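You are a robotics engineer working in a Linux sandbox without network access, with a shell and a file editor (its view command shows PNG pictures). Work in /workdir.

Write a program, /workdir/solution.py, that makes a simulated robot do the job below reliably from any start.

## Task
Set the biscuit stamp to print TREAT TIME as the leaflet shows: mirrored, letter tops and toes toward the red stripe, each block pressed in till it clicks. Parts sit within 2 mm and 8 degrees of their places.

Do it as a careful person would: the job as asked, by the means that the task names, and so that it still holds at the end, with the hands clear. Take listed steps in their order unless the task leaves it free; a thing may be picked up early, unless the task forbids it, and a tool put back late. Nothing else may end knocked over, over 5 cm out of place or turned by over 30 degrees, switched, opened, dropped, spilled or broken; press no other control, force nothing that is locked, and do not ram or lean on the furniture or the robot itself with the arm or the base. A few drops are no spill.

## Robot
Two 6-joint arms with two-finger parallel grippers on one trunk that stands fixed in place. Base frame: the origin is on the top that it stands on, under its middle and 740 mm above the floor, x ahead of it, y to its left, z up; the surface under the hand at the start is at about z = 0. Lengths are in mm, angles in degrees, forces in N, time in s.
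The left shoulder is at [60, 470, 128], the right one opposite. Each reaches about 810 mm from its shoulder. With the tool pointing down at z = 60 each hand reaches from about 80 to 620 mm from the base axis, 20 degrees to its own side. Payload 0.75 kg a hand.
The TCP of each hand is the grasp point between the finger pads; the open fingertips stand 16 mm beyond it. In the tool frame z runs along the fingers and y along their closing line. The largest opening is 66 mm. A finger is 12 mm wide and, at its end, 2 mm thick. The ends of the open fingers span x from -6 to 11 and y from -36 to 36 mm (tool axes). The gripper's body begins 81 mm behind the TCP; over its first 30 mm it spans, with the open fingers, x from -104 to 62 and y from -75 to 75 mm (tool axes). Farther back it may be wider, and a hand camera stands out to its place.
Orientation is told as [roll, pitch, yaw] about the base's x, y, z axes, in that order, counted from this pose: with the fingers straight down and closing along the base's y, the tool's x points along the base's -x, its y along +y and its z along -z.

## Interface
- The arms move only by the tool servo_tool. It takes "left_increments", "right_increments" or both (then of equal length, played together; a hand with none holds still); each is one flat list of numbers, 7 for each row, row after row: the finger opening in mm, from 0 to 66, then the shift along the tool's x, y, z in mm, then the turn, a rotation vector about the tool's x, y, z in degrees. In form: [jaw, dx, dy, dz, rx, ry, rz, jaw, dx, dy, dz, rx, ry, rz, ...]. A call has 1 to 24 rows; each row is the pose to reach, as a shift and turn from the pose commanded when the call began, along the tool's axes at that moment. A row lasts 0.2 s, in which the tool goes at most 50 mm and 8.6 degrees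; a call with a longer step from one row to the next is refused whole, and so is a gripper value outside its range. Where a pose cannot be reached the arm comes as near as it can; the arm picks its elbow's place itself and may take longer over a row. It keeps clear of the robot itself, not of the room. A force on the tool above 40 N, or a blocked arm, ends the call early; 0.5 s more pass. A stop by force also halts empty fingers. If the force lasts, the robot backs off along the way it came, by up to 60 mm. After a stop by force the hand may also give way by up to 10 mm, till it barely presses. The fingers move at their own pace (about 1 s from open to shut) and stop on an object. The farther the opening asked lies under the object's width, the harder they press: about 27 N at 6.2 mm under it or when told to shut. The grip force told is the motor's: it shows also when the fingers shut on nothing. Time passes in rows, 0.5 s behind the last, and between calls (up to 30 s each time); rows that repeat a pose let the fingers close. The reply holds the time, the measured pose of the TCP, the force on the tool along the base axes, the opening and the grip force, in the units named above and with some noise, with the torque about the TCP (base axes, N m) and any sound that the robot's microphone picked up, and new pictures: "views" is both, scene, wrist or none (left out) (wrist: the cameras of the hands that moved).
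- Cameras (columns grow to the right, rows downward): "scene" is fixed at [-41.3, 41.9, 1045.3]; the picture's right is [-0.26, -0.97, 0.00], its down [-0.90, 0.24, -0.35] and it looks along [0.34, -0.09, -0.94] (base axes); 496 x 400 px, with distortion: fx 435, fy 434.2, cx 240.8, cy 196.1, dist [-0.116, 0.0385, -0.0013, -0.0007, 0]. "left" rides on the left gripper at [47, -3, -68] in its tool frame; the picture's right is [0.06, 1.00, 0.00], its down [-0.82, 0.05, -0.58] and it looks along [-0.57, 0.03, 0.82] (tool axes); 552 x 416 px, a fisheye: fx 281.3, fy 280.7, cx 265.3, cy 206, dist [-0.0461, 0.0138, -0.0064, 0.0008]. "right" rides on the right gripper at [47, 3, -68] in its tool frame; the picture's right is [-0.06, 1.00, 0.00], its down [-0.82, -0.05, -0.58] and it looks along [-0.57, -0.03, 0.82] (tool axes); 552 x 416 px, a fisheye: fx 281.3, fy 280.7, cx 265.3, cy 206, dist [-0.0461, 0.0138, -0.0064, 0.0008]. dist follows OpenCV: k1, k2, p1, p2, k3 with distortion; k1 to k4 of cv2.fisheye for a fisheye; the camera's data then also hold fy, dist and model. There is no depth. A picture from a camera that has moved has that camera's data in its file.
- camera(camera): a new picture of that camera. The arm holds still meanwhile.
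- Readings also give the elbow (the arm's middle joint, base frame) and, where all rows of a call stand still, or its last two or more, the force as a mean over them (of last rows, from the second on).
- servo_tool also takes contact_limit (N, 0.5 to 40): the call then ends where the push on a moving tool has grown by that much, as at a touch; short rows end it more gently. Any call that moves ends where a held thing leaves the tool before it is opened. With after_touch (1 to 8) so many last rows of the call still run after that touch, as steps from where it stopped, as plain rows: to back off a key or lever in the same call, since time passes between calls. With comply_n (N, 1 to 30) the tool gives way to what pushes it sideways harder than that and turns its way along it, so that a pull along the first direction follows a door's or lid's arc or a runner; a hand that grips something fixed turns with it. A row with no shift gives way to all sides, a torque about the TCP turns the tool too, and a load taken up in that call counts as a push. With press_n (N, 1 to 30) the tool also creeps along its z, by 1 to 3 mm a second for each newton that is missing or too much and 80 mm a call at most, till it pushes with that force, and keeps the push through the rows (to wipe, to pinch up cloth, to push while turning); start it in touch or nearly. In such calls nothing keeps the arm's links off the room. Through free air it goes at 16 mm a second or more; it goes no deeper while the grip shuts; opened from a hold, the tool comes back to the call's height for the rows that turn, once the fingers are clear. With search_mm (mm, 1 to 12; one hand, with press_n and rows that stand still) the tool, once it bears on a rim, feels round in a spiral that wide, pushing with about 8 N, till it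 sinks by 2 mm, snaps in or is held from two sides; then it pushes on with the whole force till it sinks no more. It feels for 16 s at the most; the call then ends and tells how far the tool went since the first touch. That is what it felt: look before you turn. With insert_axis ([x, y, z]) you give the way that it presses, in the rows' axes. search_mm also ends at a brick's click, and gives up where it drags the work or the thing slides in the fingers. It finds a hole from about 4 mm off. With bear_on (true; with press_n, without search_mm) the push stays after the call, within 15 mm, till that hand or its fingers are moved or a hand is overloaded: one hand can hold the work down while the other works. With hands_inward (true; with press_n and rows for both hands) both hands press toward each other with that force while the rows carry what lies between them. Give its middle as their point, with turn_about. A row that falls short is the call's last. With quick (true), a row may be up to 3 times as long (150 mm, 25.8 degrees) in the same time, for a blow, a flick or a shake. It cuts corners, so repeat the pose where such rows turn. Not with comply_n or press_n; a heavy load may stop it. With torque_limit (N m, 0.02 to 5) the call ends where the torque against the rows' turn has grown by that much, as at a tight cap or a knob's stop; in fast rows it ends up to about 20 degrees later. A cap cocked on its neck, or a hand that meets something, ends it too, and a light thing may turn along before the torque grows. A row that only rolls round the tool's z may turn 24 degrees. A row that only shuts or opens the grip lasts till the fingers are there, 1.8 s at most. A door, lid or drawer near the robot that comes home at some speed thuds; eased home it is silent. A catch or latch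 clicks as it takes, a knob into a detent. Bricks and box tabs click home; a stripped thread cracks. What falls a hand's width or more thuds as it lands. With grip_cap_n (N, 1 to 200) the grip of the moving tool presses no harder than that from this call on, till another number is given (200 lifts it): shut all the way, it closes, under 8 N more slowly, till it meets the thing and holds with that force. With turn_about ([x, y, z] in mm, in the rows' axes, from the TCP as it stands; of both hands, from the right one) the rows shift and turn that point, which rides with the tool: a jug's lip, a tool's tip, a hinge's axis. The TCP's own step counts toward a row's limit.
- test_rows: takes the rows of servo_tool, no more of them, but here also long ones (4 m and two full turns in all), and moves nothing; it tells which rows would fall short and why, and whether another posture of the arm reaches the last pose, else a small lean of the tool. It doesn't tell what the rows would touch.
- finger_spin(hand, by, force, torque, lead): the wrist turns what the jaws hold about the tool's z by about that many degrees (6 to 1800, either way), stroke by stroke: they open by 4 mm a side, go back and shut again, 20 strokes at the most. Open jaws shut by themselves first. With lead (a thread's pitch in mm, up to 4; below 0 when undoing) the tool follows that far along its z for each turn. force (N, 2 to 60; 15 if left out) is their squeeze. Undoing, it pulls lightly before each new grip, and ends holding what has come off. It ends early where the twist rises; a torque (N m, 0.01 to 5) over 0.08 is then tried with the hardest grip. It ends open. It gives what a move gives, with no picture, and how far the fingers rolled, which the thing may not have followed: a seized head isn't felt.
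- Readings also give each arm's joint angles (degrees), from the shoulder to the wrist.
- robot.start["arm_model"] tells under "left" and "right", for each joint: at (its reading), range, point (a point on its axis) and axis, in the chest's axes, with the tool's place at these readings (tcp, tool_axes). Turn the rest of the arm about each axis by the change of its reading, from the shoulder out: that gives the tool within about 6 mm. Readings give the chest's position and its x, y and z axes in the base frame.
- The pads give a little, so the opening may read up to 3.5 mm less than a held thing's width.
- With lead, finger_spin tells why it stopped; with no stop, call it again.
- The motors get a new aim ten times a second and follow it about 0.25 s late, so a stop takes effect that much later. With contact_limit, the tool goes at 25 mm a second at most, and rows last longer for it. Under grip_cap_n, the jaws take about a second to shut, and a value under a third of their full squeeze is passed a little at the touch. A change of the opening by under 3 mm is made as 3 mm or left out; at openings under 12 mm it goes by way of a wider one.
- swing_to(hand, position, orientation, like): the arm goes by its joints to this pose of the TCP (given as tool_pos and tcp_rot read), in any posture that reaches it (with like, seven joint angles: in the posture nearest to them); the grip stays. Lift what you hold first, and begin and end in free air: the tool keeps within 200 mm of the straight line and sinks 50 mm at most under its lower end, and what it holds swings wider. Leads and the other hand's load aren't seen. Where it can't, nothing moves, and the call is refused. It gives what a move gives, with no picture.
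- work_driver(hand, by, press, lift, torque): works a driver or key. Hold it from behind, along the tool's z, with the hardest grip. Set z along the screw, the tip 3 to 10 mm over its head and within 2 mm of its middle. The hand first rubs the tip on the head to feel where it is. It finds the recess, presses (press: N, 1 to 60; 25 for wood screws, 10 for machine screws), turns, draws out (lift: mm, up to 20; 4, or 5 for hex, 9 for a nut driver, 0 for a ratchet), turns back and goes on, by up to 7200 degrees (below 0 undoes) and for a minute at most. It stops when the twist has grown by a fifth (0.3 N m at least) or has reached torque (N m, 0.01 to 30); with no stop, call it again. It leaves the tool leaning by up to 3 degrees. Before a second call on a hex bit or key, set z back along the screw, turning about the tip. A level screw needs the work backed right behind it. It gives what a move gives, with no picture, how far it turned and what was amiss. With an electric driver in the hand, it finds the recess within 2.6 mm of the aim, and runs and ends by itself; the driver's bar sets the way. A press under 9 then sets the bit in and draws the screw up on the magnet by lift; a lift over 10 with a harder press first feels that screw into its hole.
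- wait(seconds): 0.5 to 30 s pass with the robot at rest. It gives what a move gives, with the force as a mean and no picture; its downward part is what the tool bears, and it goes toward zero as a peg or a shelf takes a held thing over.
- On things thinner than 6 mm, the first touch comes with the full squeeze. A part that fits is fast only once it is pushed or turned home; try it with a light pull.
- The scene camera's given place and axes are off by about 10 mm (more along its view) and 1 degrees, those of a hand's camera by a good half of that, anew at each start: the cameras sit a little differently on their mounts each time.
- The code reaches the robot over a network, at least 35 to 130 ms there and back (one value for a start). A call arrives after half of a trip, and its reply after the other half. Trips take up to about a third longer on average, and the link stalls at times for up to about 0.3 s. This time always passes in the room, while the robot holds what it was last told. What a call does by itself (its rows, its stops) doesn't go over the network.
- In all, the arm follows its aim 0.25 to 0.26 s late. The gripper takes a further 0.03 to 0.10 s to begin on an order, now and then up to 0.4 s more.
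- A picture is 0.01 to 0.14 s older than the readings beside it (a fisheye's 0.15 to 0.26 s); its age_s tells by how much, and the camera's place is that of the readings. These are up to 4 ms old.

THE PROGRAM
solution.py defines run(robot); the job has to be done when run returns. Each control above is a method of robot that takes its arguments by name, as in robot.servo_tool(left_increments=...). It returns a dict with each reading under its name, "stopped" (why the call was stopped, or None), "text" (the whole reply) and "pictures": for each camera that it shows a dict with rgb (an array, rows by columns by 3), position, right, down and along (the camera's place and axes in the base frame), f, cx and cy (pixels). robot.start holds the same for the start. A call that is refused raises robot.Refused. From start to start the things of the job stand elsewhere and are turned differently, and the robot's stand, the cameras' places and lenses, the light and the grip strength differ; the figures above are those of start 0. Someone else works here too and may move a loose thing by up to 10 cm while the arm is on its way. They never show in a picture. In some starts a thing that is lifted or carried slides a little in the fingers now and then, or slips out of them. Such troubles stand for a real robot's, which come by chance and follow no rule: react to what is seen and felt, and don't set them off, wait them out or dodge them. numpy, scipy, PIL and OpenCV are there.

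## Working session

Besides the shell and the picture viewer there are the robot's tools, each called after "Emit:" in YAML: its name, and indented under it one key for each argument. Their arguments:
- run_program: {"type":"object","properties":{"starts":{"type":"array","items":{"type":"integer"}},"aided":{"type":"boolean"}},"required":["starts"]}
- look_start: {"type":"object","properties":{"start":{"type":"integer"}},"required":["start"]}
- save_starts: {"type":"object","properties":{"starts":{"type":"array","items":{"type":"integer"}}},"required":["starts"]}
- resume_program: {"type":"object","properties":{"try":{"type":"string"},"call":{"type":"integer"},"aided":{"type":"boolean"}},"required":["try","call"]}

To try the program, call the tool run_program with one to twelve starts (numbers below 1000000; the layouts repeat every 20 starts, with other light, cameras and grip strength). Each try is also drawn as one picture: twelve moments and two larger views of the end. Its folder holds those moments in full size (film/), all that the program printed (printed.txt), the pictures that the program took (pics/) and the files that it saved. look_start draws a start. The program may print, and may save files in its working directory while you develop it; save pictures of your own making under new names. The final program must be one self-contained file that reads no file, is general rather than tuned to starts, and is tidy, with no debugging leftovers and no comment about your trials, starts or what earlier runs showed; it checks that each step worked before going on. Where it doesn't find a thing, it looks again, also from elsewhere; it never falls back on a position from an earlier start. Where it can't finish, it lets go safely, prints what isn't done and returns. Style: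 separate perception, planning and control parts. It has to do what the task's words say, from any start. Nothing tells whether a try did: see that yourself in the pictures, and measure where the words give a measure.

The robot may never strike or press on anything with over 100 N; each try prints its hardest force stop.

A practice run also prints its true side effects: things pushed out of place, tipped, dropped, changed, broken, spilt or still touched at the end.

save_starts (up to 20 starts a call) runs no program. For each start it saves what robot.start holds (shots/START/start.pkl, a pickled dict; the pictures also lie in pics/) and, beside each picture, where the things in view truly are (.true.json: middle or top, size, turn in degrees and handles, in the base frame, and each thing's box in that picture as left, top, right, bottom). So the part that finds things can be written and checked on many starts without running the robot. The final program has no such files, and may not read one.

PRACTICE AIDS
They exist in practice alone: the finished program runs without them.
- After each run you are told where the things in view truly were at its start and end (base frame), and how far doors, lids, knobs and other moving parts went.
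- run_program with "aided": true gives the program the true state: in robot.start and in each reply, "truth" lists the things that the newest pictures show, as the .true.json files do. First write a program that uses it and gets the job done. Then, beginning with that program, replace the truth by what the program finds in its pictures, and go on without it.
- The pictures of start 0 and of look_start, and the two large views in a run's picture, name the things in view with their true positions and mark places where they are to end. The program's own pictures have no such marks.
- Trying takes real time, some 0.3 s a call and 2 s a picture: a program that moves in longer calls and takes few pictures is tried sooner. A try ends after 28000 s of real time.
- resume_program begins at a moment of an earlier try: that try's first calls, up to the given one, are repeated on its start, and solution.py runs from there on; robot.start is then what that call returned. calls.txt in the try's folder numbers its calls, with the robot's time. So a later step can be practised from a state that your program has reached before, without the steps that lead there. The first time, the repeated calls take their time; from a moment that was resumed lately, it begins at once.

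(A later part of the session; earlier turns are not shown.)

View /workdir/v/a.png

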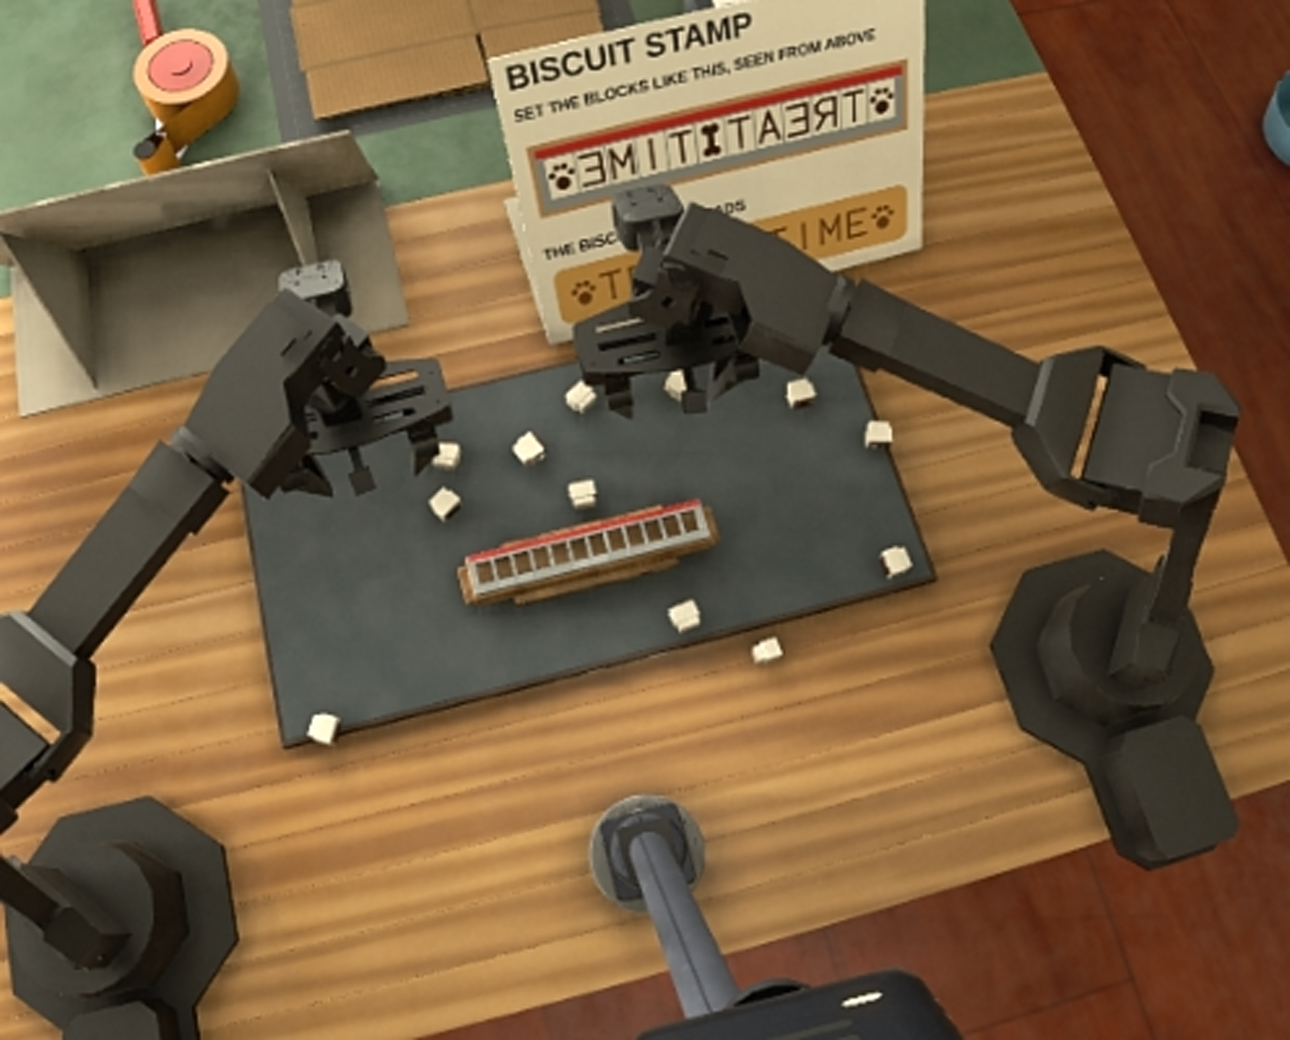

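View /workdir/v/b.png

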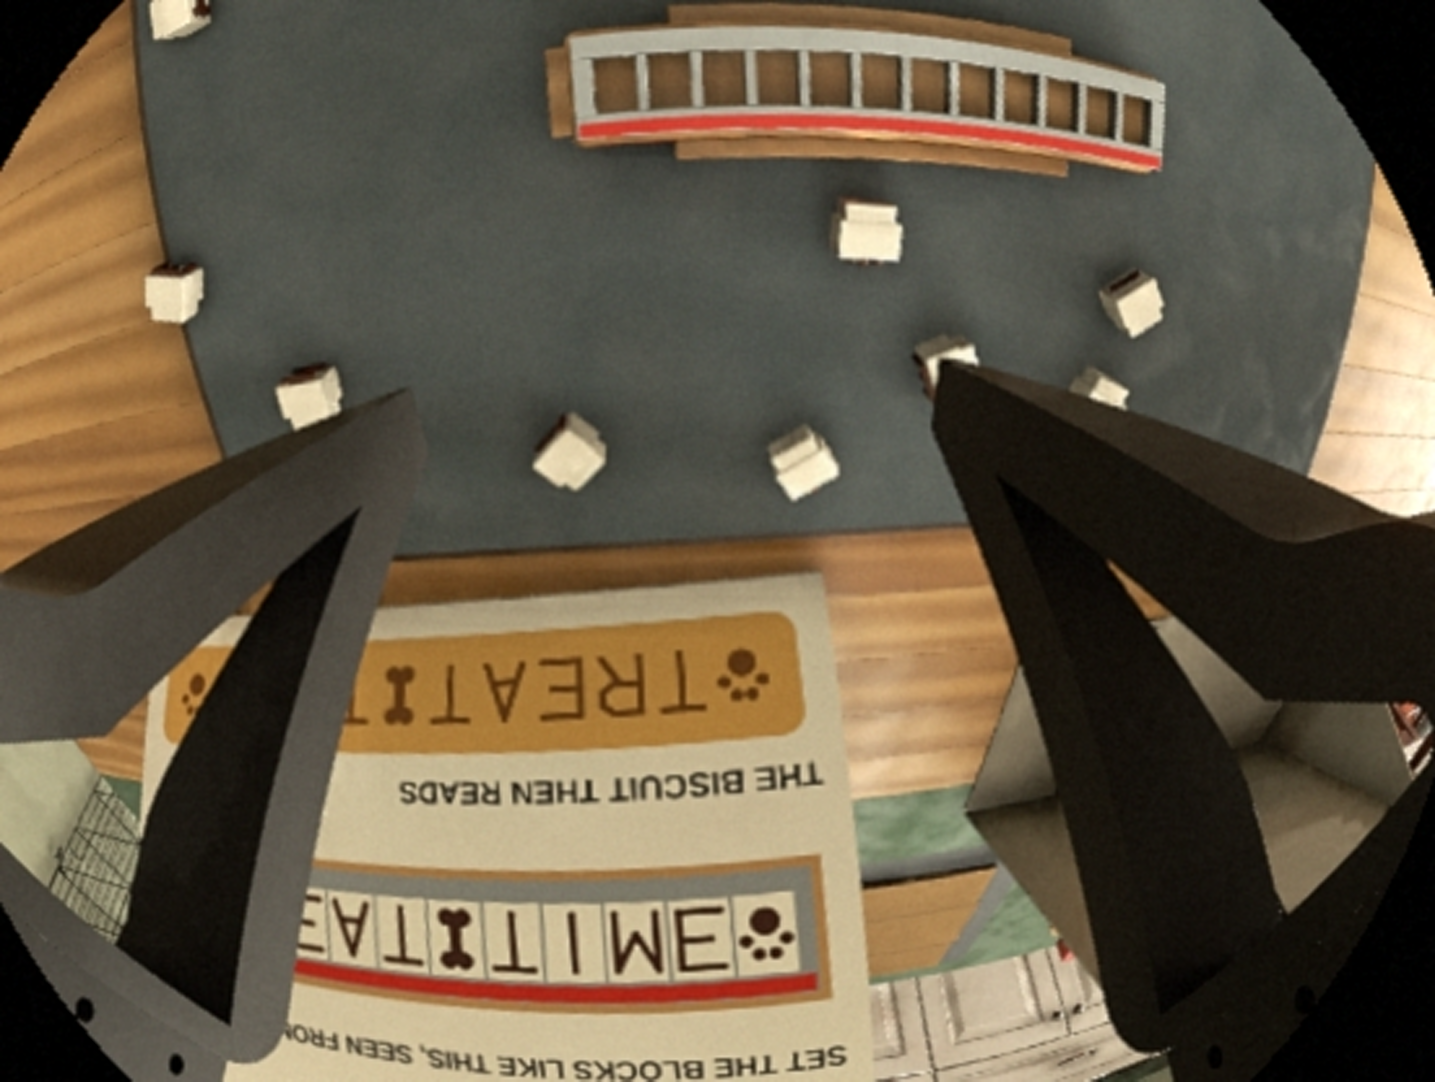

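```bash
cd /workdir; python3 -c "
import json,pickle
for s in range(20):
    th={}
    for c in ['scene','left','right']:
        for t in json.load(open(f'shots/{s}/pics/000_{c}.true.json'))['things']:
            th[(t['name'],tuple(t['centre']))]=t
    d=pickle.load(open(f'shots/{s}/start.pkl','rb'))
    print('==',s,d['left_tool_pos'],d['right_tool_pos'],d['chest position'],d['arm_model']['left']['point'][1],d['arm_model']['right']['point'][1],d['pictures']['scene']['position'], d['pictures']['scene']['f'])
    bl=[t for t in th.values() if t['name']=='type block']
    print('  blocks',len(bl),' '.join(f\"({t['centre'][0]:.0f},{t['centre'][1]:.0f},{t['centre'][2]:.0f} y{t['yaw']:.0f} t{t['tilt']} h{t['foot_top_z'][1]-t['foot_top_z'][0]:.0f})\" for t in bl))
    for t in th.values():
        if t['name']!='type block': print('  ',t['name'],t['centre'],t['size'],t['yaw'],t['tilt'],t['foot_top_z'])
"
```

```text
== 0 [324.7, 137.7, 230.6] [334.9, -109.7, 230.3] [0.0, -0.0, 128.0] [60.0, 470.0, 0.0] [60.0, -470.0, 0.0] [ -41.3   41.9 1045.3] 435.0
  blocks 12 (446,-52,21 y-149 t90 h17) (403,10,21 y113 t90 h17) (394,-268,21 y1 t90 h17) (367,103,21 y33 t90 h17) (180,254,21 y111 t90 h17) (200,-301,21 y-86 t90 h17) (201,-91,21 y-170 t90 h17) (150,-158,12 y-176 t90 h24) (330,-329,21 y-27 t90 h17) (418,92,21 y159 t90 h17) (434,-153,21 y45 t90 h17) (344,-29,21 y177 t90 h17)
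   stamp bar [283.0, -20.0, 28.0] [232.0, 44.0, 31.0] -90.0 0 [12.0, 43.0]
   stamp parts board [335.0, -20.0, 10.0] [640.0, 320.0, 20.0] -90.0 0 [0.0, 20.0]
   stamp leaflet [625.0, -243.0, 133.0] [420.0, 193.0, 265.0] -88.0 0 [0.0, 265.0]
   carton leaflet [681.0, 310.0, 133.0] [420.0, 193.0, 265.0] 90.0 0 [0.0, 265.0]
== 1 [285.9, 37.4, 261.1] [399.4, -353.9, 260.9] [0.1, -0.1, 128.1] [60.0, 470.0, 0.0] [60.0, -470.0, 0.0] [ 9.0000e-01 -2.1810e+02  1.0086e+03] 466.6
  blocks 12 (289,-164,21 y-3 t90 h17) (403,106,21 y-140 t90 h17) (255,-345,21 y55 t90 h17) (403,-47,21 y96 t90 h17) (143,162,21 y50 t90 h17) (204,-238,21 y41 t90 h17) (154,-10,21 y49 t90 h17) (142,-241,21 y-134 t90 h17) (295,-332,21 y-4 t90 h17) (288,-89,21 y19 t90 h17) (396,11,21 y-25 t90 h17) (375,-92,21 y153 t90 h17)
   stamp bar [233.0, -70.0, 28.0] [232.0, 44.0, 31.0] -90.0 0 [12.0, 43.0]
   stamp parts board [285.0, -70.0, 10.0] [640.0, 320.0, 20.0] -90.0 0 [0.0, 20.0]
   stamp leaflet [568.0, -187.0, 133.0] [420.0, 193.0, 265.0] -90.0 0 [0.0, 265.0]
== 2 [314.2, 160.4, 230.8] [328.6, -127.3, 230.7] [0.1, -0.2, 127.9] [60.0, 470.0, 0.0] [60.0, -470.0, 0.0] [ 20.2 120.5 968.6] 371.1
  blocks 12 (401,-26,21 y106 t90 h17) (259,229,21 y-92 t90 h17) (230,-282,21 y-41 t90 h17) (338,74,21 y-164 t90 h17) (164,174,21 y138 t90 h17) (84,-111,9 y-23 t90 h17) (140,-4,21 y-86 t90 h17) (182,-127,21 y111 t90 h17) (358,-227,21 y100 t90 h17) (298,52,21 y175 t90 h17) (321,-62,21 y40 t90 h17) (399,205,21 y90 t90 h17)
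   stamp bar [233.0, 30.0, 28.0] [232.0, 44.0, 31.0] -90.0 0 [12.0, 43.0]
   stamp parts board [285.0, 30.0, 10.0] [640.0, 320.0, 20.0] -90.0 0 [0.0, 20.0]
   stamp leaflet [611.0, -86.0, 133.0] [420.0, 193.0, 265.0] -96.0 0 [0.0, 265.0]
   carton leaflet [631.0, 360.0, 133.0] [420.0, 193.0, 265.0] 90.0 0 [0.0, 265.0]
== 3 [322.7, 141.3, 230.9] [275.7, -84.6, 276.5] [0.1, -0.1, 128.1] [60.0, 470.0, 0.0] [60.0, -470.0, 0.0] [-206.6  523.9  635.3] 487.2
  blocks 12 (334,22,21 y130 t90 h17) (415,197,21 y53 t90 h17) (296,-278,21 y-16 t90 h17) (381,-108,21 y22 t90 h17) (255,178,21 y11 t90 h17) (188,-295,21 y83 t90 h17) (153,140,12 y-155 t90 h24) (248,-309,21 y157 t90 h17) (405,-326,21 y-76 t90 h17) (408,-11,21 y-27 t90 h17) (426,-67,21 y65 t90 h17) (454,107,21 y176 t90 h17)
   stamp bar [283.0, -20.0, 28.0] [232.0, 44.0, 31.0] -90.0 0 [12.0, 43.0]
   stamp parts board [335.0, -20.0, 10.0] [640.0, 320.0, 20.0] -90.0 0 [0.0, 20.0]
   stamp leaflet [659.0, -140.0, 133.0] [420.0, 193.0, 265.0] -83.0 0 [0.0, 265.0]
   carton leaflet [681.0, 310.0, 133.0] [420.0, 193.0, 265.0] 90.0 0 [0.0, 265.0]
== 4 [340.0, 93.1, 229.9] [356.6, -215.8, 231.2] [0.2, -0.1, 128.0] [60.0, 470.0, 0.0] [60.0, -470.0, 0.0] [ -75.7 -198.2  936.7] 487.2
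  blocks 12 (419,-80,21 y-44 t90 h17) (337,137,21 y-35 t90 h17) (238,-373,21 y174 t90 h17) (280,89,21 y-160 t90 h17) (160,-168,21 y26 t90 h17) (176,-372,21 y-54 t90 h17) (176,33,21 y-113 t90 h17) (106,-287,13 y160 t180 h25) (411,-310,21 y-14 t90 h17) (342,-96,21 y95 t90 h17) (356,29,21 y-140 t90 h17) (411,-124,21 y76 t90 h17)
   stamp leaflet [572.0, -182.0, 133.0] [420.0, 193.0, 265.0] -94.0 0 [0.0, 265.0]
   stamp parts board [285.0, -70.0, 10.0] [640.0, 320.0, 20.0] -90.0 0 [0.0, 20.0]
   stamp bar [233.0, -70.0, 28.0] [232.0, 44.0, 31.0] -90.0 0 [12.0, 43.0]
   carton leaflet [631.0, 260.0, 133.0] [420.0, 193.0, 265.0] 90.0 0 [0.0, 265.0]
== 5 [345.4, 70.4, 229.6] [354.6, -219.9, 231.8] [-0.0, 0.0, 127.9] [60.0, 470.0, 0.0] [60.0, -470.0, 0.0] [  27.3 -280.4  958.4] 475.4
  blocks 12 (293,-99,21 y51 t90 h17) (380,172,21 y43 t90 h17) (382,-227,21 y68 t90 h17) (369,-39,21 y-51 t90 h17) (150,50,21 y-151 t90 h17) (134,-85,21 y84 t90 h17) (178,-27,21 y89 t90 h17) (154,-256,21 y6 t90 h17) (252,-228,21 y134 t90 h17) (338,-79,21 y109 t90 h17) (406,28,21 y-166 t90 h17) (327,14,21 y163 t90 h17)
   stamp parts board [285.0, 30.0, 10.0] [640.0, 320.0, 20.0] -90.0 0 [0.0, 20.0]
   stamp bar [233.0, 30.0, 28.0] [232.0, 44.0, 31.0] -90.0 0 [12.0, 43.0]
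   stamp leaflet [612.0, -93.0, 133.0] [420.0, 193.0, 265.0] -91.0 0 [0.0, 265.0]
   carton leaflet [631.0, 360.0, 133.0] [420.0, 193.0, 265.0] 90.0 0 [0.0, 265.0]
== 6 [335.2, 249.9, 232.0] [337.1, -102.3, 251.0] [0.1, -0.1, 128.1] [60.0, 470.0, 0.0] [60.0, -470.0, 0.0] [-142.1  -48.9 1000.4] 487.2
  blocks 12 (361,-62,21 y-60 t90 h17) (297,17,21 y46 t90 h17) (364,-210,21 y79 t90 h17) (343,34,21 y-38 t90 h17) (121,343,21 y144 t90 h17) (81,-137,21 y137 t90 h17) (126,15,21 y166 t90 h17) (110,-73,21 y-80 t90 h17) (226,-281,21 y145 t90 h17) (334,206,21 y12 t90 h17) (315,-168,21 y-26 t90 h17) (263,216,21 y-79 t90 h17)
   stamp leaflet [568.0, -112.0, 133.0] [420.0, 193.0, 265.0] -93.0 0 [0.0, 265.0]
   stamp parts board [235.0, 30.0, 10.0] [640.0, 320.0, 20.0] -90.0 0 [0.0, 20.0]
   stamp bar [183.0, 30.0, 28.0] [232.0, 44.0, 31.0] -90.0 0 [12.0, 43.0]
   carton leaflet [581.0, 360.0, 133.0] [420.0, 193.0, 265.0] 90.0 0 [0.0, 265.0]
== 7 [310.7, 168.5, 267.9] [323.8, -140.5, 231.3] [0.0, 0.0, 127.9] [60.0, 470.0, 0.0] [60.0, -470.0, 0.0] [ -93.1 -219.1 1345.4] 487.2
  blocks 12 (406,8,21 y-135 t90 h17) (290,-167,21 y74 t90 h17) (328,-383,21 y-62 t90 h17) (352,126,21 y-95 t90 h17) (175,-47,21 y-133 t90 h17) (144,-343,21 y144 t90 h17) (190,230,21 y29 t90 h17) (201,-340,21 y145 t90 h17) (374,-344,21 y117 t90 h17) (361,-214,21 y9 t90 h17) (353,38,21 y-140 t90 h17) (380,-37,21 y-141 t90 h17)
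   stamp bar [233.0, -70.0, 28.0] [232.0, 44.0, 31.0] -90.0 0 [12.0, 43.0]
   stamp parts board [285.0, -70.0, 10.0] [640.0, 320.0, 20.0] -90.0 0 [0.0, 20.0]
   stamp leaflet [560.0, -179.0, 133.0] [420.0, 193.0, 265.0] -89.0 0 [0.0, 265.0]
   carton leaflet [631.0, 260.0, 133.0] [420.0, 193.0, 265.0] 90.0 0 [0.0, 265.0]
== 8 [290.9, 201.1, 303.6] [351.1, -40.7, 229.6] [0.0, -0.1, 127.9] [60.0, 470.0, 0.0] [60.0, -470.0, 0.0] [-369.8 -657.5 1033. ] 487.2
  blocks 12 (308,-86,21 y108 t90 h17) (295,71,21 y-108 t90 h17) (238,-282,21 y-66 t90 h17) (235,61,21 y-144 t90 h17) (81,255,21 y139 t90 h17) (80,-172,21 y-168 t90 h17) (102,182,21 y-119 t90 h17) (112,79,21 y-134 t90 h17) (335,-252,21 y-50 t90 h17) (264,120,21 y15 t90 h17) (315,-5,21 y-111 t90 h17) (212,195,21 y-91 t90 h17)
   stamp leaflet [543.0, -103.0, 133.0] [420.0, 193.0, 265.0] -95.0 0 [0.0, 265.0]
   stamp parts board [235.0, 30.0, 10.0] [640.0, 320.0, 20.0] -90.0 0 [0.0, 20.0]
   stamp bar [183.0, 30.0, 28.0] [232.0, 44.0, 31.0] -90.0 0 [12.0, 43.0]
   carton leaflet [581.0, 360.0, 133.0] [420.0, 193.0, 265.0] 90.0 0 [0.0, 265.0]
== 9 [318.9, 150.5, 230.6] [325.7, -134.6, 251.8] [0.1, -0.1, 128.2] [60.0, 470.0, 0.0] [60.0, -470.0, 0.0] [  61.4   87.7 1037.3] 304.5
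  blocks 12 (315,-144,21 y49 t90 h17) (324,26,21 y-166 t90 h17) (257,-384,21 y-75 t90 h17) (402,4,21 y-80 t90 h17) (182,115,21 y72 t90 h17) (186,-407,12 y-93 t90 h24) (151,172,21 y-125 t90 h17) (182,61,21 y-2 t90 h17) (317,-345,21 y-127 t90 h17) (306,-19,21 y-56 t90 h17) (358,-119,21 y134 t90 h17) (383,-56,21 y-110 t90 h17)
   stamp bar [233.0, -70.0, 28.0] [232.0, 44.0, 31.0] -90.0 0 [12.0, 43.0]
   stamp parts board [285.0, -70.0, 10.0] [640.0, 320.0, 20.0] -90.0 0 [0.0, 20.0]
   stamp leaflet [578.0, -274.0, 133.0] [420.0, 193.0, 265.0] -92.0 0 [0.0, 265.0]
   carton leaflet [631.0, 260.0, 133.0] [420.0, 193.0, 265.0] 90.0 0 [0.0, 265.0]
== 10 [414.0, 369.8, 253.6] [351.0, -41.6, 229.3] [-0.0, -0.0, 128.1] [60.0, 470.0, 0.0] [60.0, -470.0, 0.0] [  92.3  137.4 1015.2] 410.7
  blocks 12 (417,181,21 y-42 t90 h17) (354,33,21 y-157 t90 h17) (377,-252,21 y43 t90 h17) (442,-19,21 y98 t90 h17) (209,42,21 y15 t90 h17) (251,-235,21 y-23 t90 h17) (270,284,21 y-50 t90 h17) (214,-182,21 y66 t90 h17) (314,-288,21 y-131 t90 h17) (363,230,21 y177 t90 h17) (400,3,21 y-107 t90 h17) (371,189,21 y121 t90 h17)
   stamp bar [283.0, 30.0, 28.0] [232.0, 44.0, 31.0] -90.0 0 [12.0, 43.0]
   stamp parts board [335.0, 30.0, 10.0] [640.0, 320.0, 20.0] -90.0 0 [0.0, 20.0]
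   stamp leaflet [612.0, -101.0, 133.0] [420.0, 193.0, 265.0] -90.0 0 [0.0, 265.0]
   carton leaflet [681.0, 360.0, 133.0] [420.0, 193.0, 265.0] 90.0 0 [0.0, 265.0]
== 11 [280.3, 68.7, 283.0] [310.2, -167.4, 230.8] [-0.1, 0.0, 128.0] [60.0, 470.0, 0.0] [60.0, -470.0, 0.0] [-24.1  11.7 992.2] 387.0
  blocks 12 (366,-168,21 y57 t90 h17) (367,-51,21 y92 t90 h17) (246,-259,21 y104 t90 h17) (400,56,21 y-166 t90 h17) (103,218,12 y-167 t90 h24) (149,-226,21 y148 t90 h17) (162,108,21 y82 t90 h17) (140,-86,21 y101 t90 h17) (364,-228,21 y-174 t90 h17) (261,-130,21 y155 t90 h17) (381,-100,21 y-64 t90 h17) (383,132,21 y-143 t90 h17)
   stamp bar [233.0, 30.0, 28.0] [232.0, 44.0, 31.0] -90.0 0 [12.0, 43.0]
   stamp parts board [285.0, 30.0, 10.0] [640.0, 320.0, 20.0] -90.0 0 [0.0, 20.0]
   stamp leaflet [605.0, -125.0, 133.0] [420.0, 193.0, 265.0] -95.0 0 [0.0, 265.0]
== 12 [335.4, 249.4, 231.4] [288.3, -21.2, 229.8] [-0.1, 0.1, 128.1] [60.0, 470.0, 0.0] [60.0, -470.0, 0.0] [-59.5  10.6 998.1] 408.3
  blocks 12 (392,-160,21 y-166 t90 h17) (407,-55,21 y-164 t90 h17) (247,-287,21 y-97 t90 h17) (282,195,21 y-105 t90 h17) (125,239,21 y156 t90 h17) (138,56,21 y-86 t90 h17) (169,144,21 y-161 t90 h17) (150,-245,21 y84 t90 h17) (376,-226,21 y-45 t90 h17) (329,156,21 y107 t90 h17) (393,-113,21 y-155 t90 h17) (413,29,21 y124 t90 h17)
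   stamp bar [233.0, 30.0, 28.0] [232.0, 44.0, 31.0] -90.0 0 [12.0, 43.0]
   stamp parts board [285.0, 30.0, 10.0] [640.0, 320.0, 20.0] -90.0 0 [0.0, 20.0]
   carton leaflet [631.0, 360.0, 133.0] [420.0, 193.0, 265.0] 90.0 0 [0.0, 265.0]
   stamp leaflet [592.0, -168.0, 133.0] [420.0, 193.0, 265.0] -97.0 0 [0.0, 265.0]
== 13 [339.4, 95.0, 264.7] [318.4, -151.9, 230.8] [-0.0, 0.2, 128.0] [60.0, 470.0, 0.0] [60.0, -470.0, 0.0] [ -15.7  -40.  1067.5] 369.0
  blocks 12 (418,-154,21 y-168 t90 h17) (303,-187,21 y146 t90 h17) (335,-369,21 y-170 t90 h17) (257,90,21 y30 t90 h17) (212,161,21 y8 t90 h17) (105,-172,9 y105 t90 h17) (102,173,12 y153 t90 h24) (170,-56,21 y40 t90 h17) (399,-316,21 y-56 t90 h17) (317,-71,21 y-1 t90 h17) (369,-111,21 y-180 t90 h17) (383,99,21 y-130 t90 h17)
   stamp bar [233.0, -70.0, 28.0] [232.0, 44.0, 31.0] -90.0 0 [12.0, 43.0]
   stamp parts board [285.0, -70.0, 10.0] [640.0, 320.0, 20.0] -90.0 0 [0.0, 20.0]
   stamp leaflet [596.0, -257.0, 133.0] [420.0, 193.0, 265.0] -83.0 0 [0.0, 265.0]
   carton leaflet [631.0, 260.0, 133.0] [420.0, 193.0, 265.0] 90.0 0 [0.0, 265.0]
== 14 [320.1, 149.3, 272.6] [337.9, -100.5, 230.0] [-0.0, -0.0, 127.9] [60.0, 470.0, 0.0] [60.0, -470.0, 0.0] [  53.6 -114.5 1062.3] 458.7
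  blocks 12 (344,-111,21 y34 t90 h17) (418,20,21 y50 t90 h17) (422,-299,21 y108 t90 h17) (400,152,21 y0 t90 h17) (191,247,21 y-62 t90 h17) (207,77,21 y-79 t90 h17) (221,27,21 y113 t90 h17) (228,-151,21 y-125 t90 h17) (331,-318,21 y151 t90 h17) (353,39,21 y-123 t90 h17) (357,-29,21 y-60 t90 h17) (362,88,21 y127 t90 h17)
   stamp bar [283.0, -20.0, 28.0] [232.0, 44.0, 31.0] -90.0 0 [12.0, 43.0]
   stamp parts board [335.0, -20.0, 10.0] [640.0, 320.0, 20.0] -90.0 0 [0.0, 20.0]
   stamp leaflet [640.0, -200.0, 133.0] [420.0, 193.0, 265.0] -82.0 0 [0.0, 265.0]
   carton leaflet [681.0, 310.0, 133.0] [420.0, 193.0, 265.0] 90.0 0 [0.0, 265.0]
== 15 [351.2, 40.1, 229.4] [332.6, -253.0, 263.5] [-0.0, 0.1, 128.0] [60.0, 470.0, 0.0] [60.0, -470.0, 0.0] [ -13.6   93.9 1005.1] 327.8
  blocks 12 (334,-217,21 y-46 t90 h17) (255,-4,21 y105 t90 h17) (294,-325,21 y-32 t90 h17) (304,8,21 y42 t90 h17) (124,86,21 y-3 t90 h17) (81,-148,21 y88 t90 h17) (104,170,21 y123 t90 h17) (76,-291,21 y140 t90 h17) (215,-273,21 y-71 t90 h17) (271,-183,21 y-58 t90 h17) (259,-58,21 y-41 t90 h17) (301,-98,21 y-78 t90 h17)
   stamp parts board [235.0, -20.0, 10.0] [640.0, 320.0, 20.0] -90.0 0 [0.0, 20.0]
   stamp bar [183.0, -20.0, 28.0] [232.0, 44.0, 31.0] -90.0 0 [12.0, 43.0]
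   stamp leaflet [551.0, -148.0, 133.0] [420.0, 193.0, 265.0] -88.0 0 [0.0, 265.0]
   carton leaflet [581.0, 310.0, 133.0] [420.0, 193.0, 265.0] 90.0 0 [0.0, 265.0]
== 16 [339.6, 93.1, 230.0] [361.5, -207.9, 231.5] [-0.0, 0.1, 127.9] [60.0, 470.0, 0.0] [60.0, -470.0, 0.0] [ 77.  110.4 979.6] 395.3
  blocks 12 (400,-179,21 y124 t90 h17) (334,-33,21 y-171 t90 h17) (355,-386,21 y-82 t90 h17) (307,100,21 y92 t90 h17) (158,160,21 y-17 t90 h17) (186,-264,21 y113 t90 h17) (182,-90,21 y77 t90 h17) (174,1,21 y-87 t90 h17) (408,-301,21 y-125 t90 h17) (391,139,21 y-35 t90 h17) (321,-145,21 y-165 t90 h17) (390,20,21 y104 t90 h17)
   stamp leaflet [592.0, -229.0, 133.0] [420.0, 193.0, 265.0] -96.0 0 [0.0, 265.0]
   stamp parts board [285.0, -70.0, 10.0] [640.0, 320.0, 20.0] -90.0 0 [0.0, 20.0]
   stamp bar [233.0, -70.0, 28.0] [232.0, 44.0, 31.0] -90.0 0 [12.0, 43.0]
   carton leaflet [631.0, 260.0, 133.0] [420.0, 193.0, 265.0] 90.0 0 [0.0, 265.0]
== 17 [334.2, 307.1, 267.6] [342.8, -82.3, 229.9] [-0.0, 0.1, 128.1] [60.0, 470.0, 0.0] [60.0, -470.0, 0.0] [ -35.4   93.9 1030.2] 387.6
  blocks 12 (382,-174,21 y-14 t90 h17) (284,-51,21 y-139 t90 h17) (282,-225,21 y94 t90 h17) (388,72,21 y-103 t90 h17) (165,147,21 y145 t90 h17) (142,17,21 y-127 t90 h17) (169,269,21 y-96 t90 h17) (167,-36,21 y-114 t90 h17) (396,-220,21 y-27 t90 h17) (406,199,21 y49 t90 h17) (361,120,21 y134 t90 h17) (404,-1,21 y-88 t90 h17)
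   stamp bar [233.0, 30.0, 28.0] [232.0, 44.0, 31.0] -90.0 0 [12.0, 43.0]
   stamp parts board [285.0, 30.0, 10.0] [640.0, 320.0, 20.0] -90.0 0 [0.0, 20.0]
   stamp leaflet [597.0, -89.0, 133.0] [420.0, 193.0, 265.0] -84.0 0 [0.0, 265.0]
   carton leaflet [631.0, 360.0, 133.0] [420.0, 193.0, 265.0] 90.0 0 [0.0, 265.0]
== 18 [275.2, 86.2, 283.1] [286.6, -207.2, 284.9] [0.1, -0.0, 127.9] [60.0, 470.0, 0.0] [60.0, -470.0, 0.0] [-111.2 -173.2 1322.4] 487.2
  blocks 12 (281,-160,21 y53 t90 h17) (325,85,21 y118 t90 h17) (246,-308,21 y22 t90 h17) (256,-35,21 y-44 t90 h17) (110,47,21 y150 t90 h17) (91,10,21 y88 t90 h17) (169,172,21 y-81 t90 h17) (119,-101,21 y-74 t90 h17) (326,-273,21 y115 t90 h17) (239,-124,21 y78 t90 h17) (265,56,21 y71 t90 h17) (330,-11,21 y-18 t90 h17)
   stamp bar [183.0, -20.0, 28.0] [232.0, 44.0, 31.0] -90.0 0 [12.0, 43.0]
   stamp parts board [235.0, -20.0, 10.0] [640.0, 320.0, 20.0] -90.0 0 [0.0, 20.0]
   stamp leaflet [543.0, -161.0, 133.0] [420.0, 193.0, 265.0] -92.0 0 [0.0, 265.0]
   carton leaflet [581.0, 310.0, 133.0] [420.0, 193.0, 265.0] 90.0 0 [0.0, 265.0]
== 19 [308.1, 173.4, 293.8] [344.8, -76.4, 230.0] [-0.1, 0.1, 128.0] [60.0, 470.0, 0.0] [60.0, -470.0, 0.0] [-144.4   61.5 1339.6] 487.2
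  blocks 12 (319,139,21 y-68 t90 h17) (372,-129,21 y64 t90 h17) (392,-258,21 y-138 t90 h17) (393,98,21 y157 t90 h17) (183,-14,21 y141 t90 h17) (107,-222,13 y-175 t0 h25) (141,86,21 y19 t90 h17) (126,-153,21 y139 t90 h17) (406,-216,21 y-16 t90 h17) (366,-57,21 y168 t90 h17) (277,-112,21 y162 t90 h17) (292,29,21 y-86 t90 h17)
   stamp parts board [285.0, 30.0, 10.0] [640.0, 320.0, 20.0] -90.0 0 [0.0, 20.0]
   stamp bar [233.0, 30.0, 28.0] [232.0, 44.0, 31.0] -90.0 0 [12.0, 43.0]
   stamp leaflet [591.0, -156.0, 133.0] [420.0, 193.0, 265.0] -88.0 0 [0.0, 265.0]
   carton leaflet [631.0, 360.0, 133.0] [420.0, 193.0, 265.0] 90.0 0 [0.0, 265.0]
```

```bash
cd /workdir; python3 -c "
import cv2,numpy as np
ims=[cv2.imread(f'shots/{s}/pics/000_scene.png') for s in range(20)]
print([i.shape for i in ims])
ims=[cv2.resize(i,(496,400)) for i in ims]
cv2.imwrite('v/a.png',np.vstack([np.hstack(ims[i*4:i*4+4]) for i in range(3)]))
cv2.imwrite('v/b.png',np.vstack([np.hstack(ims[i*4:i*4+4]) for i in range(3,5)]))
"
```

```text
[(400, 496, 3), (400, 496, 3), (400, 496, 3), (400, 496, 3), (400, 496, 3), (400, 496, 3), (400, 496, 3), (400, 496, 3), (400, 496, 3), (400, 496, 3), (400, 496, 3), (400, 496, 3), (400, 496, 3), (400, 496, 3), (400, 496, 3), (400, 496, 3), (400, 496, 3), (400, 496, 3), (400, 496, 3), (400, 496, 3)]
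```

View /workdir/v/a.png

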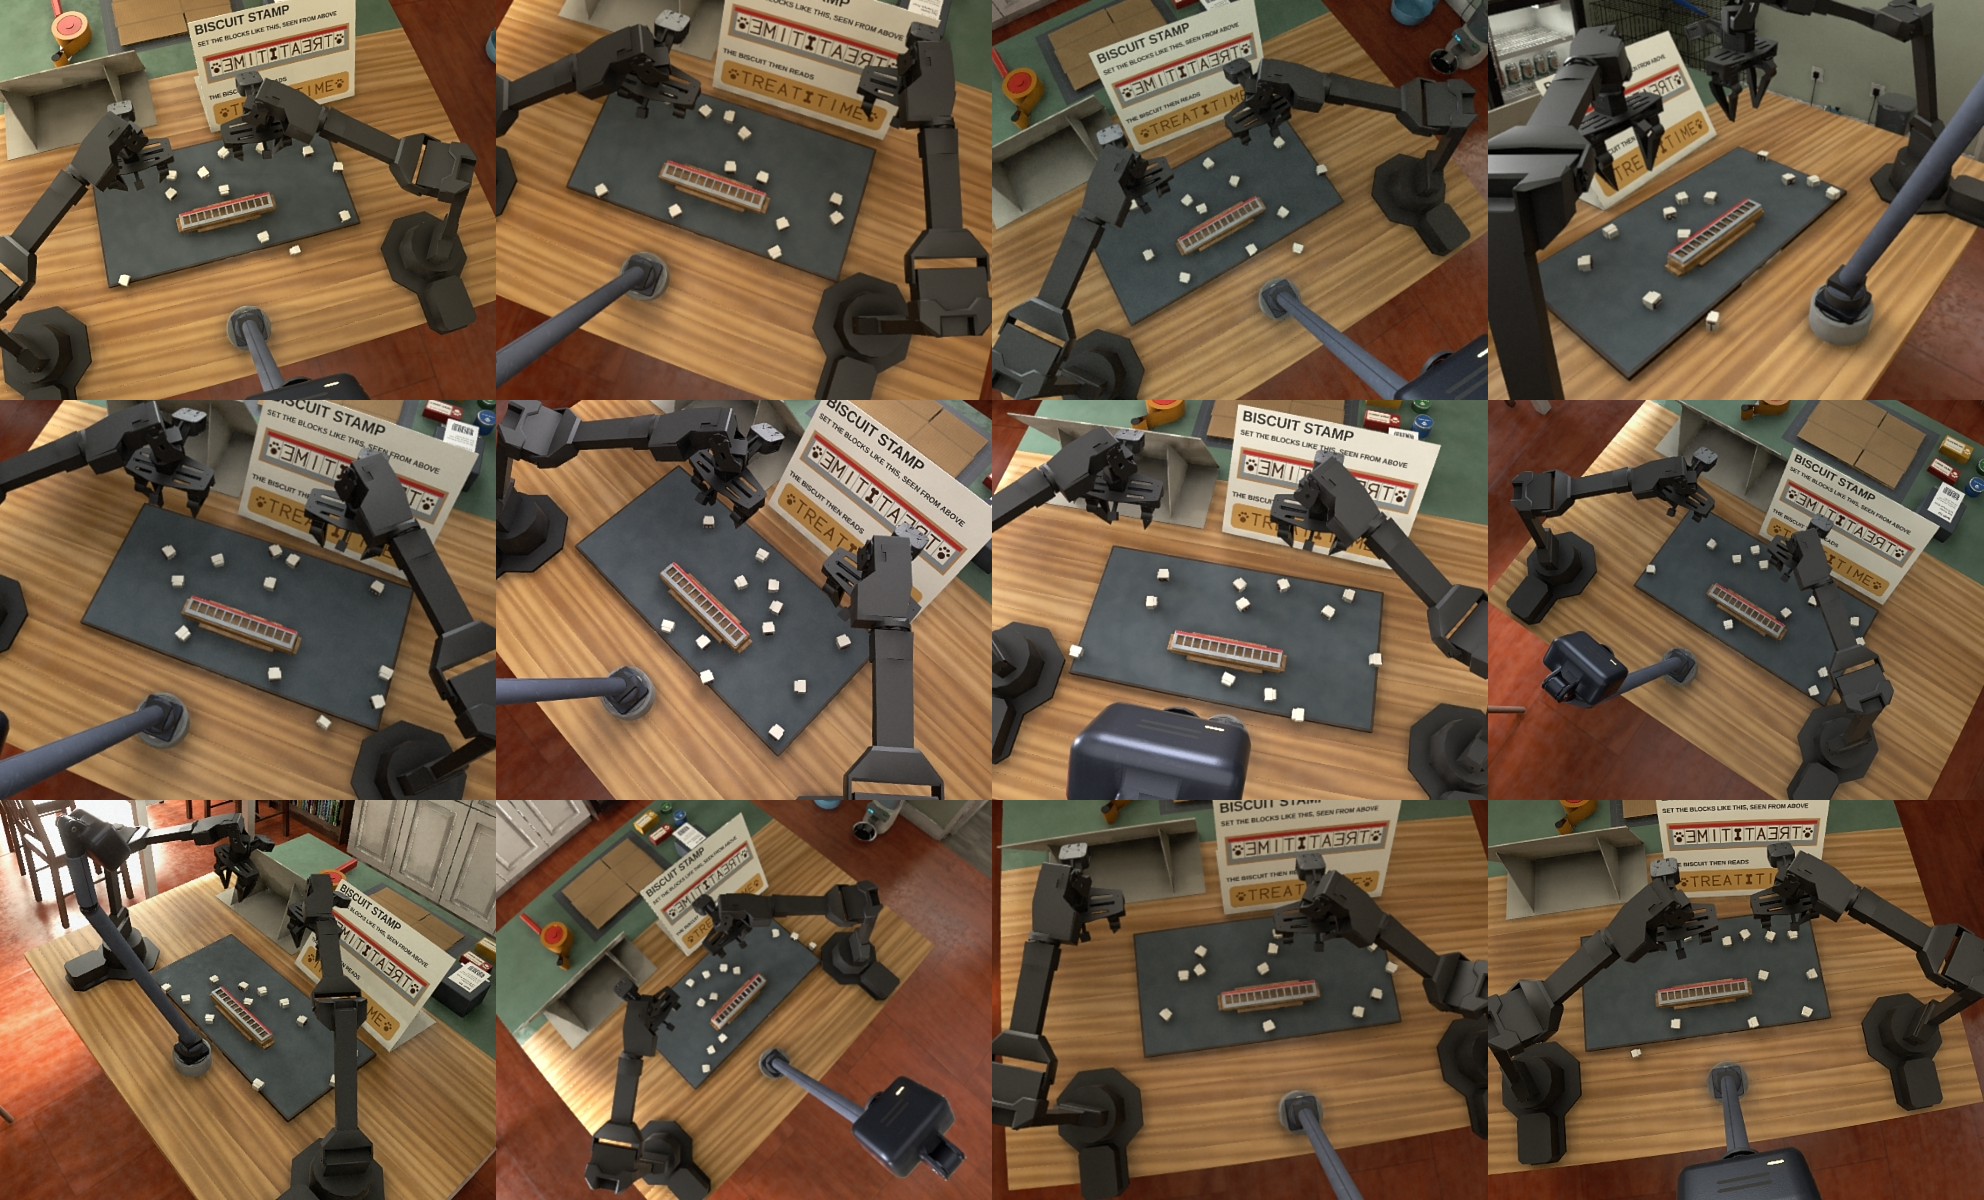

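View /workdir/v/b.png

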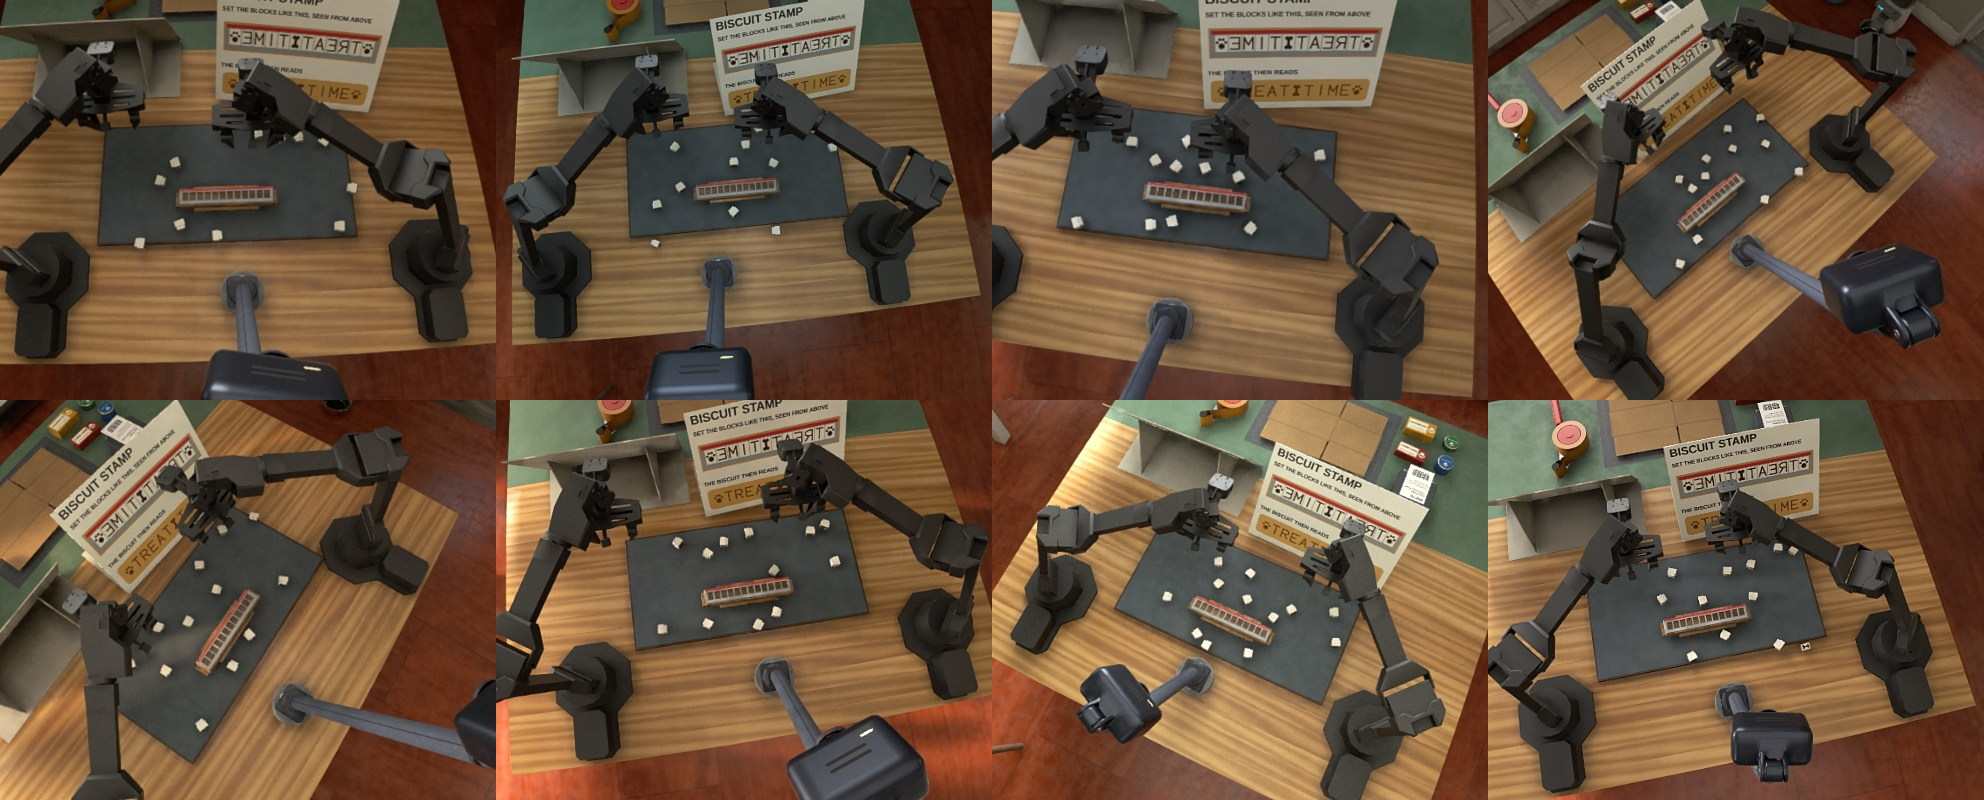

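```bash
cd /workdir; mkdir -p dev; cat > dev/xlib.py <<'E'
import numpy as np, pickle, time, os
from scipy.spatial.transform import Rotation as Rot
R0=np.diag([-1.,1,-1])
def rpy2R(r): return Rot.from_euler('xyz',r,degrees=True).as_matrix()@R0
def R2rpy(R): return Rot.from_matrix(R@R0).as_euler('xyz',degrees=True)
def rv(v): return Rot.from_rotvec(np.asarray(v,float),degrees=True).as_matrix()
def vr(R): return Rot.from_matrix(R).as_rotvec(degrees=True)
def toolR(yaw,tilt=0): return rv([0,0,yaw])@R0@rv([0,tilt,0])
class X:
    def __init__(s,robot):
        s.r=robot; s.last=dict(robot.start); s.log=[]; s.jaw={h:robot.start[h+'_opening'] for h in('left','right')}
    def upd(s,o,tag=''):
        s.last.update(o); s.log.append((tag,o)); return o
    def pose(s,h): return np.array(s.last[h+'_tool_pos']),rpy2R(s.last[h+'_tcp_rot'])
    def show(s,h,tag=''):
        o=s.last; print(tag,'t',o['t'],o[h+'_tool_pos'],o[h+'_tcp_rot'],'F',o[h+'_force'],'op',o[h+'_opening'],o[h+'_grasp_force'],'q',o[h+'_joint angles'],o['stopped'])
    def go(s,h,p,R,jaw=None,step=30,rs=7,hold=1,**kw):
        if jaw is not None: s.jaw[h]=jaw
        for it in range(5):
            p0,Rc=s.pose(h)
            d=Rc.T@(np.array(p)-p0); w=vr(Rc.T@R)
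            n=int(max(1,np.ceil(np.linalg.norm(d)/step),np.ceil(np.linalg.norm(w)/rs)))
            m=min(n,24-hold); rows=[]
            for i in list(range(1,m+1))+[m]*hold: rows+=[s.jaw[h],*(d*i/n),*(w*i/n)]
            o=s.upd(s.r.servo_tool(**{h+'_increments':[float(x) for x in rows]},**kw),'go')
            if m==n or o['stopped']: break
        return o
    def rel(s,h,rows,**kw):
        fl=[]
        for r in rows:
            r=list(r)+[0]*(6-len(r)); fl+=[s.jaw[h],*r]
        return s.upd(s.r.servo_tool(**{h+'_increments':[float(x) for x in fl]},**kw),'rel')
    def pic(s,c,tag=''):
        return s.upd(s.r.camera(camera=c),'pic '+tag)
    def save(s,n='log.pkl'): pickle.dump(s.log,open(n,'wb'))
E
cat > dev/e1.py <<'E'
def run(robot):
    print(os.getcwd(),os.listdir('.'))
    x=X(robot)
    print(robot.start.get('truth'))
    h='right'
    x.go('left',[250,330,230],toolR(0)); x.show('left')
    for p,R in [([283,-20,160],toolR(0)),([283,-20,90],toolR(0)),([283,-20,90],toolR(90)),([283,-20,62],toolR(90)),([283,-100,62],toolR(90)),([283,-100,100],toolR(90)),
                ([330,-329,100],toolR(0)),([330,-329,45],toolR(0)),([330,-329,45],toolR(63)),([330,-329,45],toolR(-27)),([330,-329,100],toolR(-27))]:
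        o=x.go(h,p,R); x.show(h,'a')
        o=x.go(h,p,R); x.show(h,'b')
        o=x.pic(h)
    print(o['text'])
    x.save()
E
cat > mk.sh <<'E'
#!/bin/bash
cat "$@" > /workdir/solution.py
E
chmod +x mk.sh; ./mk.sh dev/xlib.py dev/e1.py
```

```text
(no output)
```

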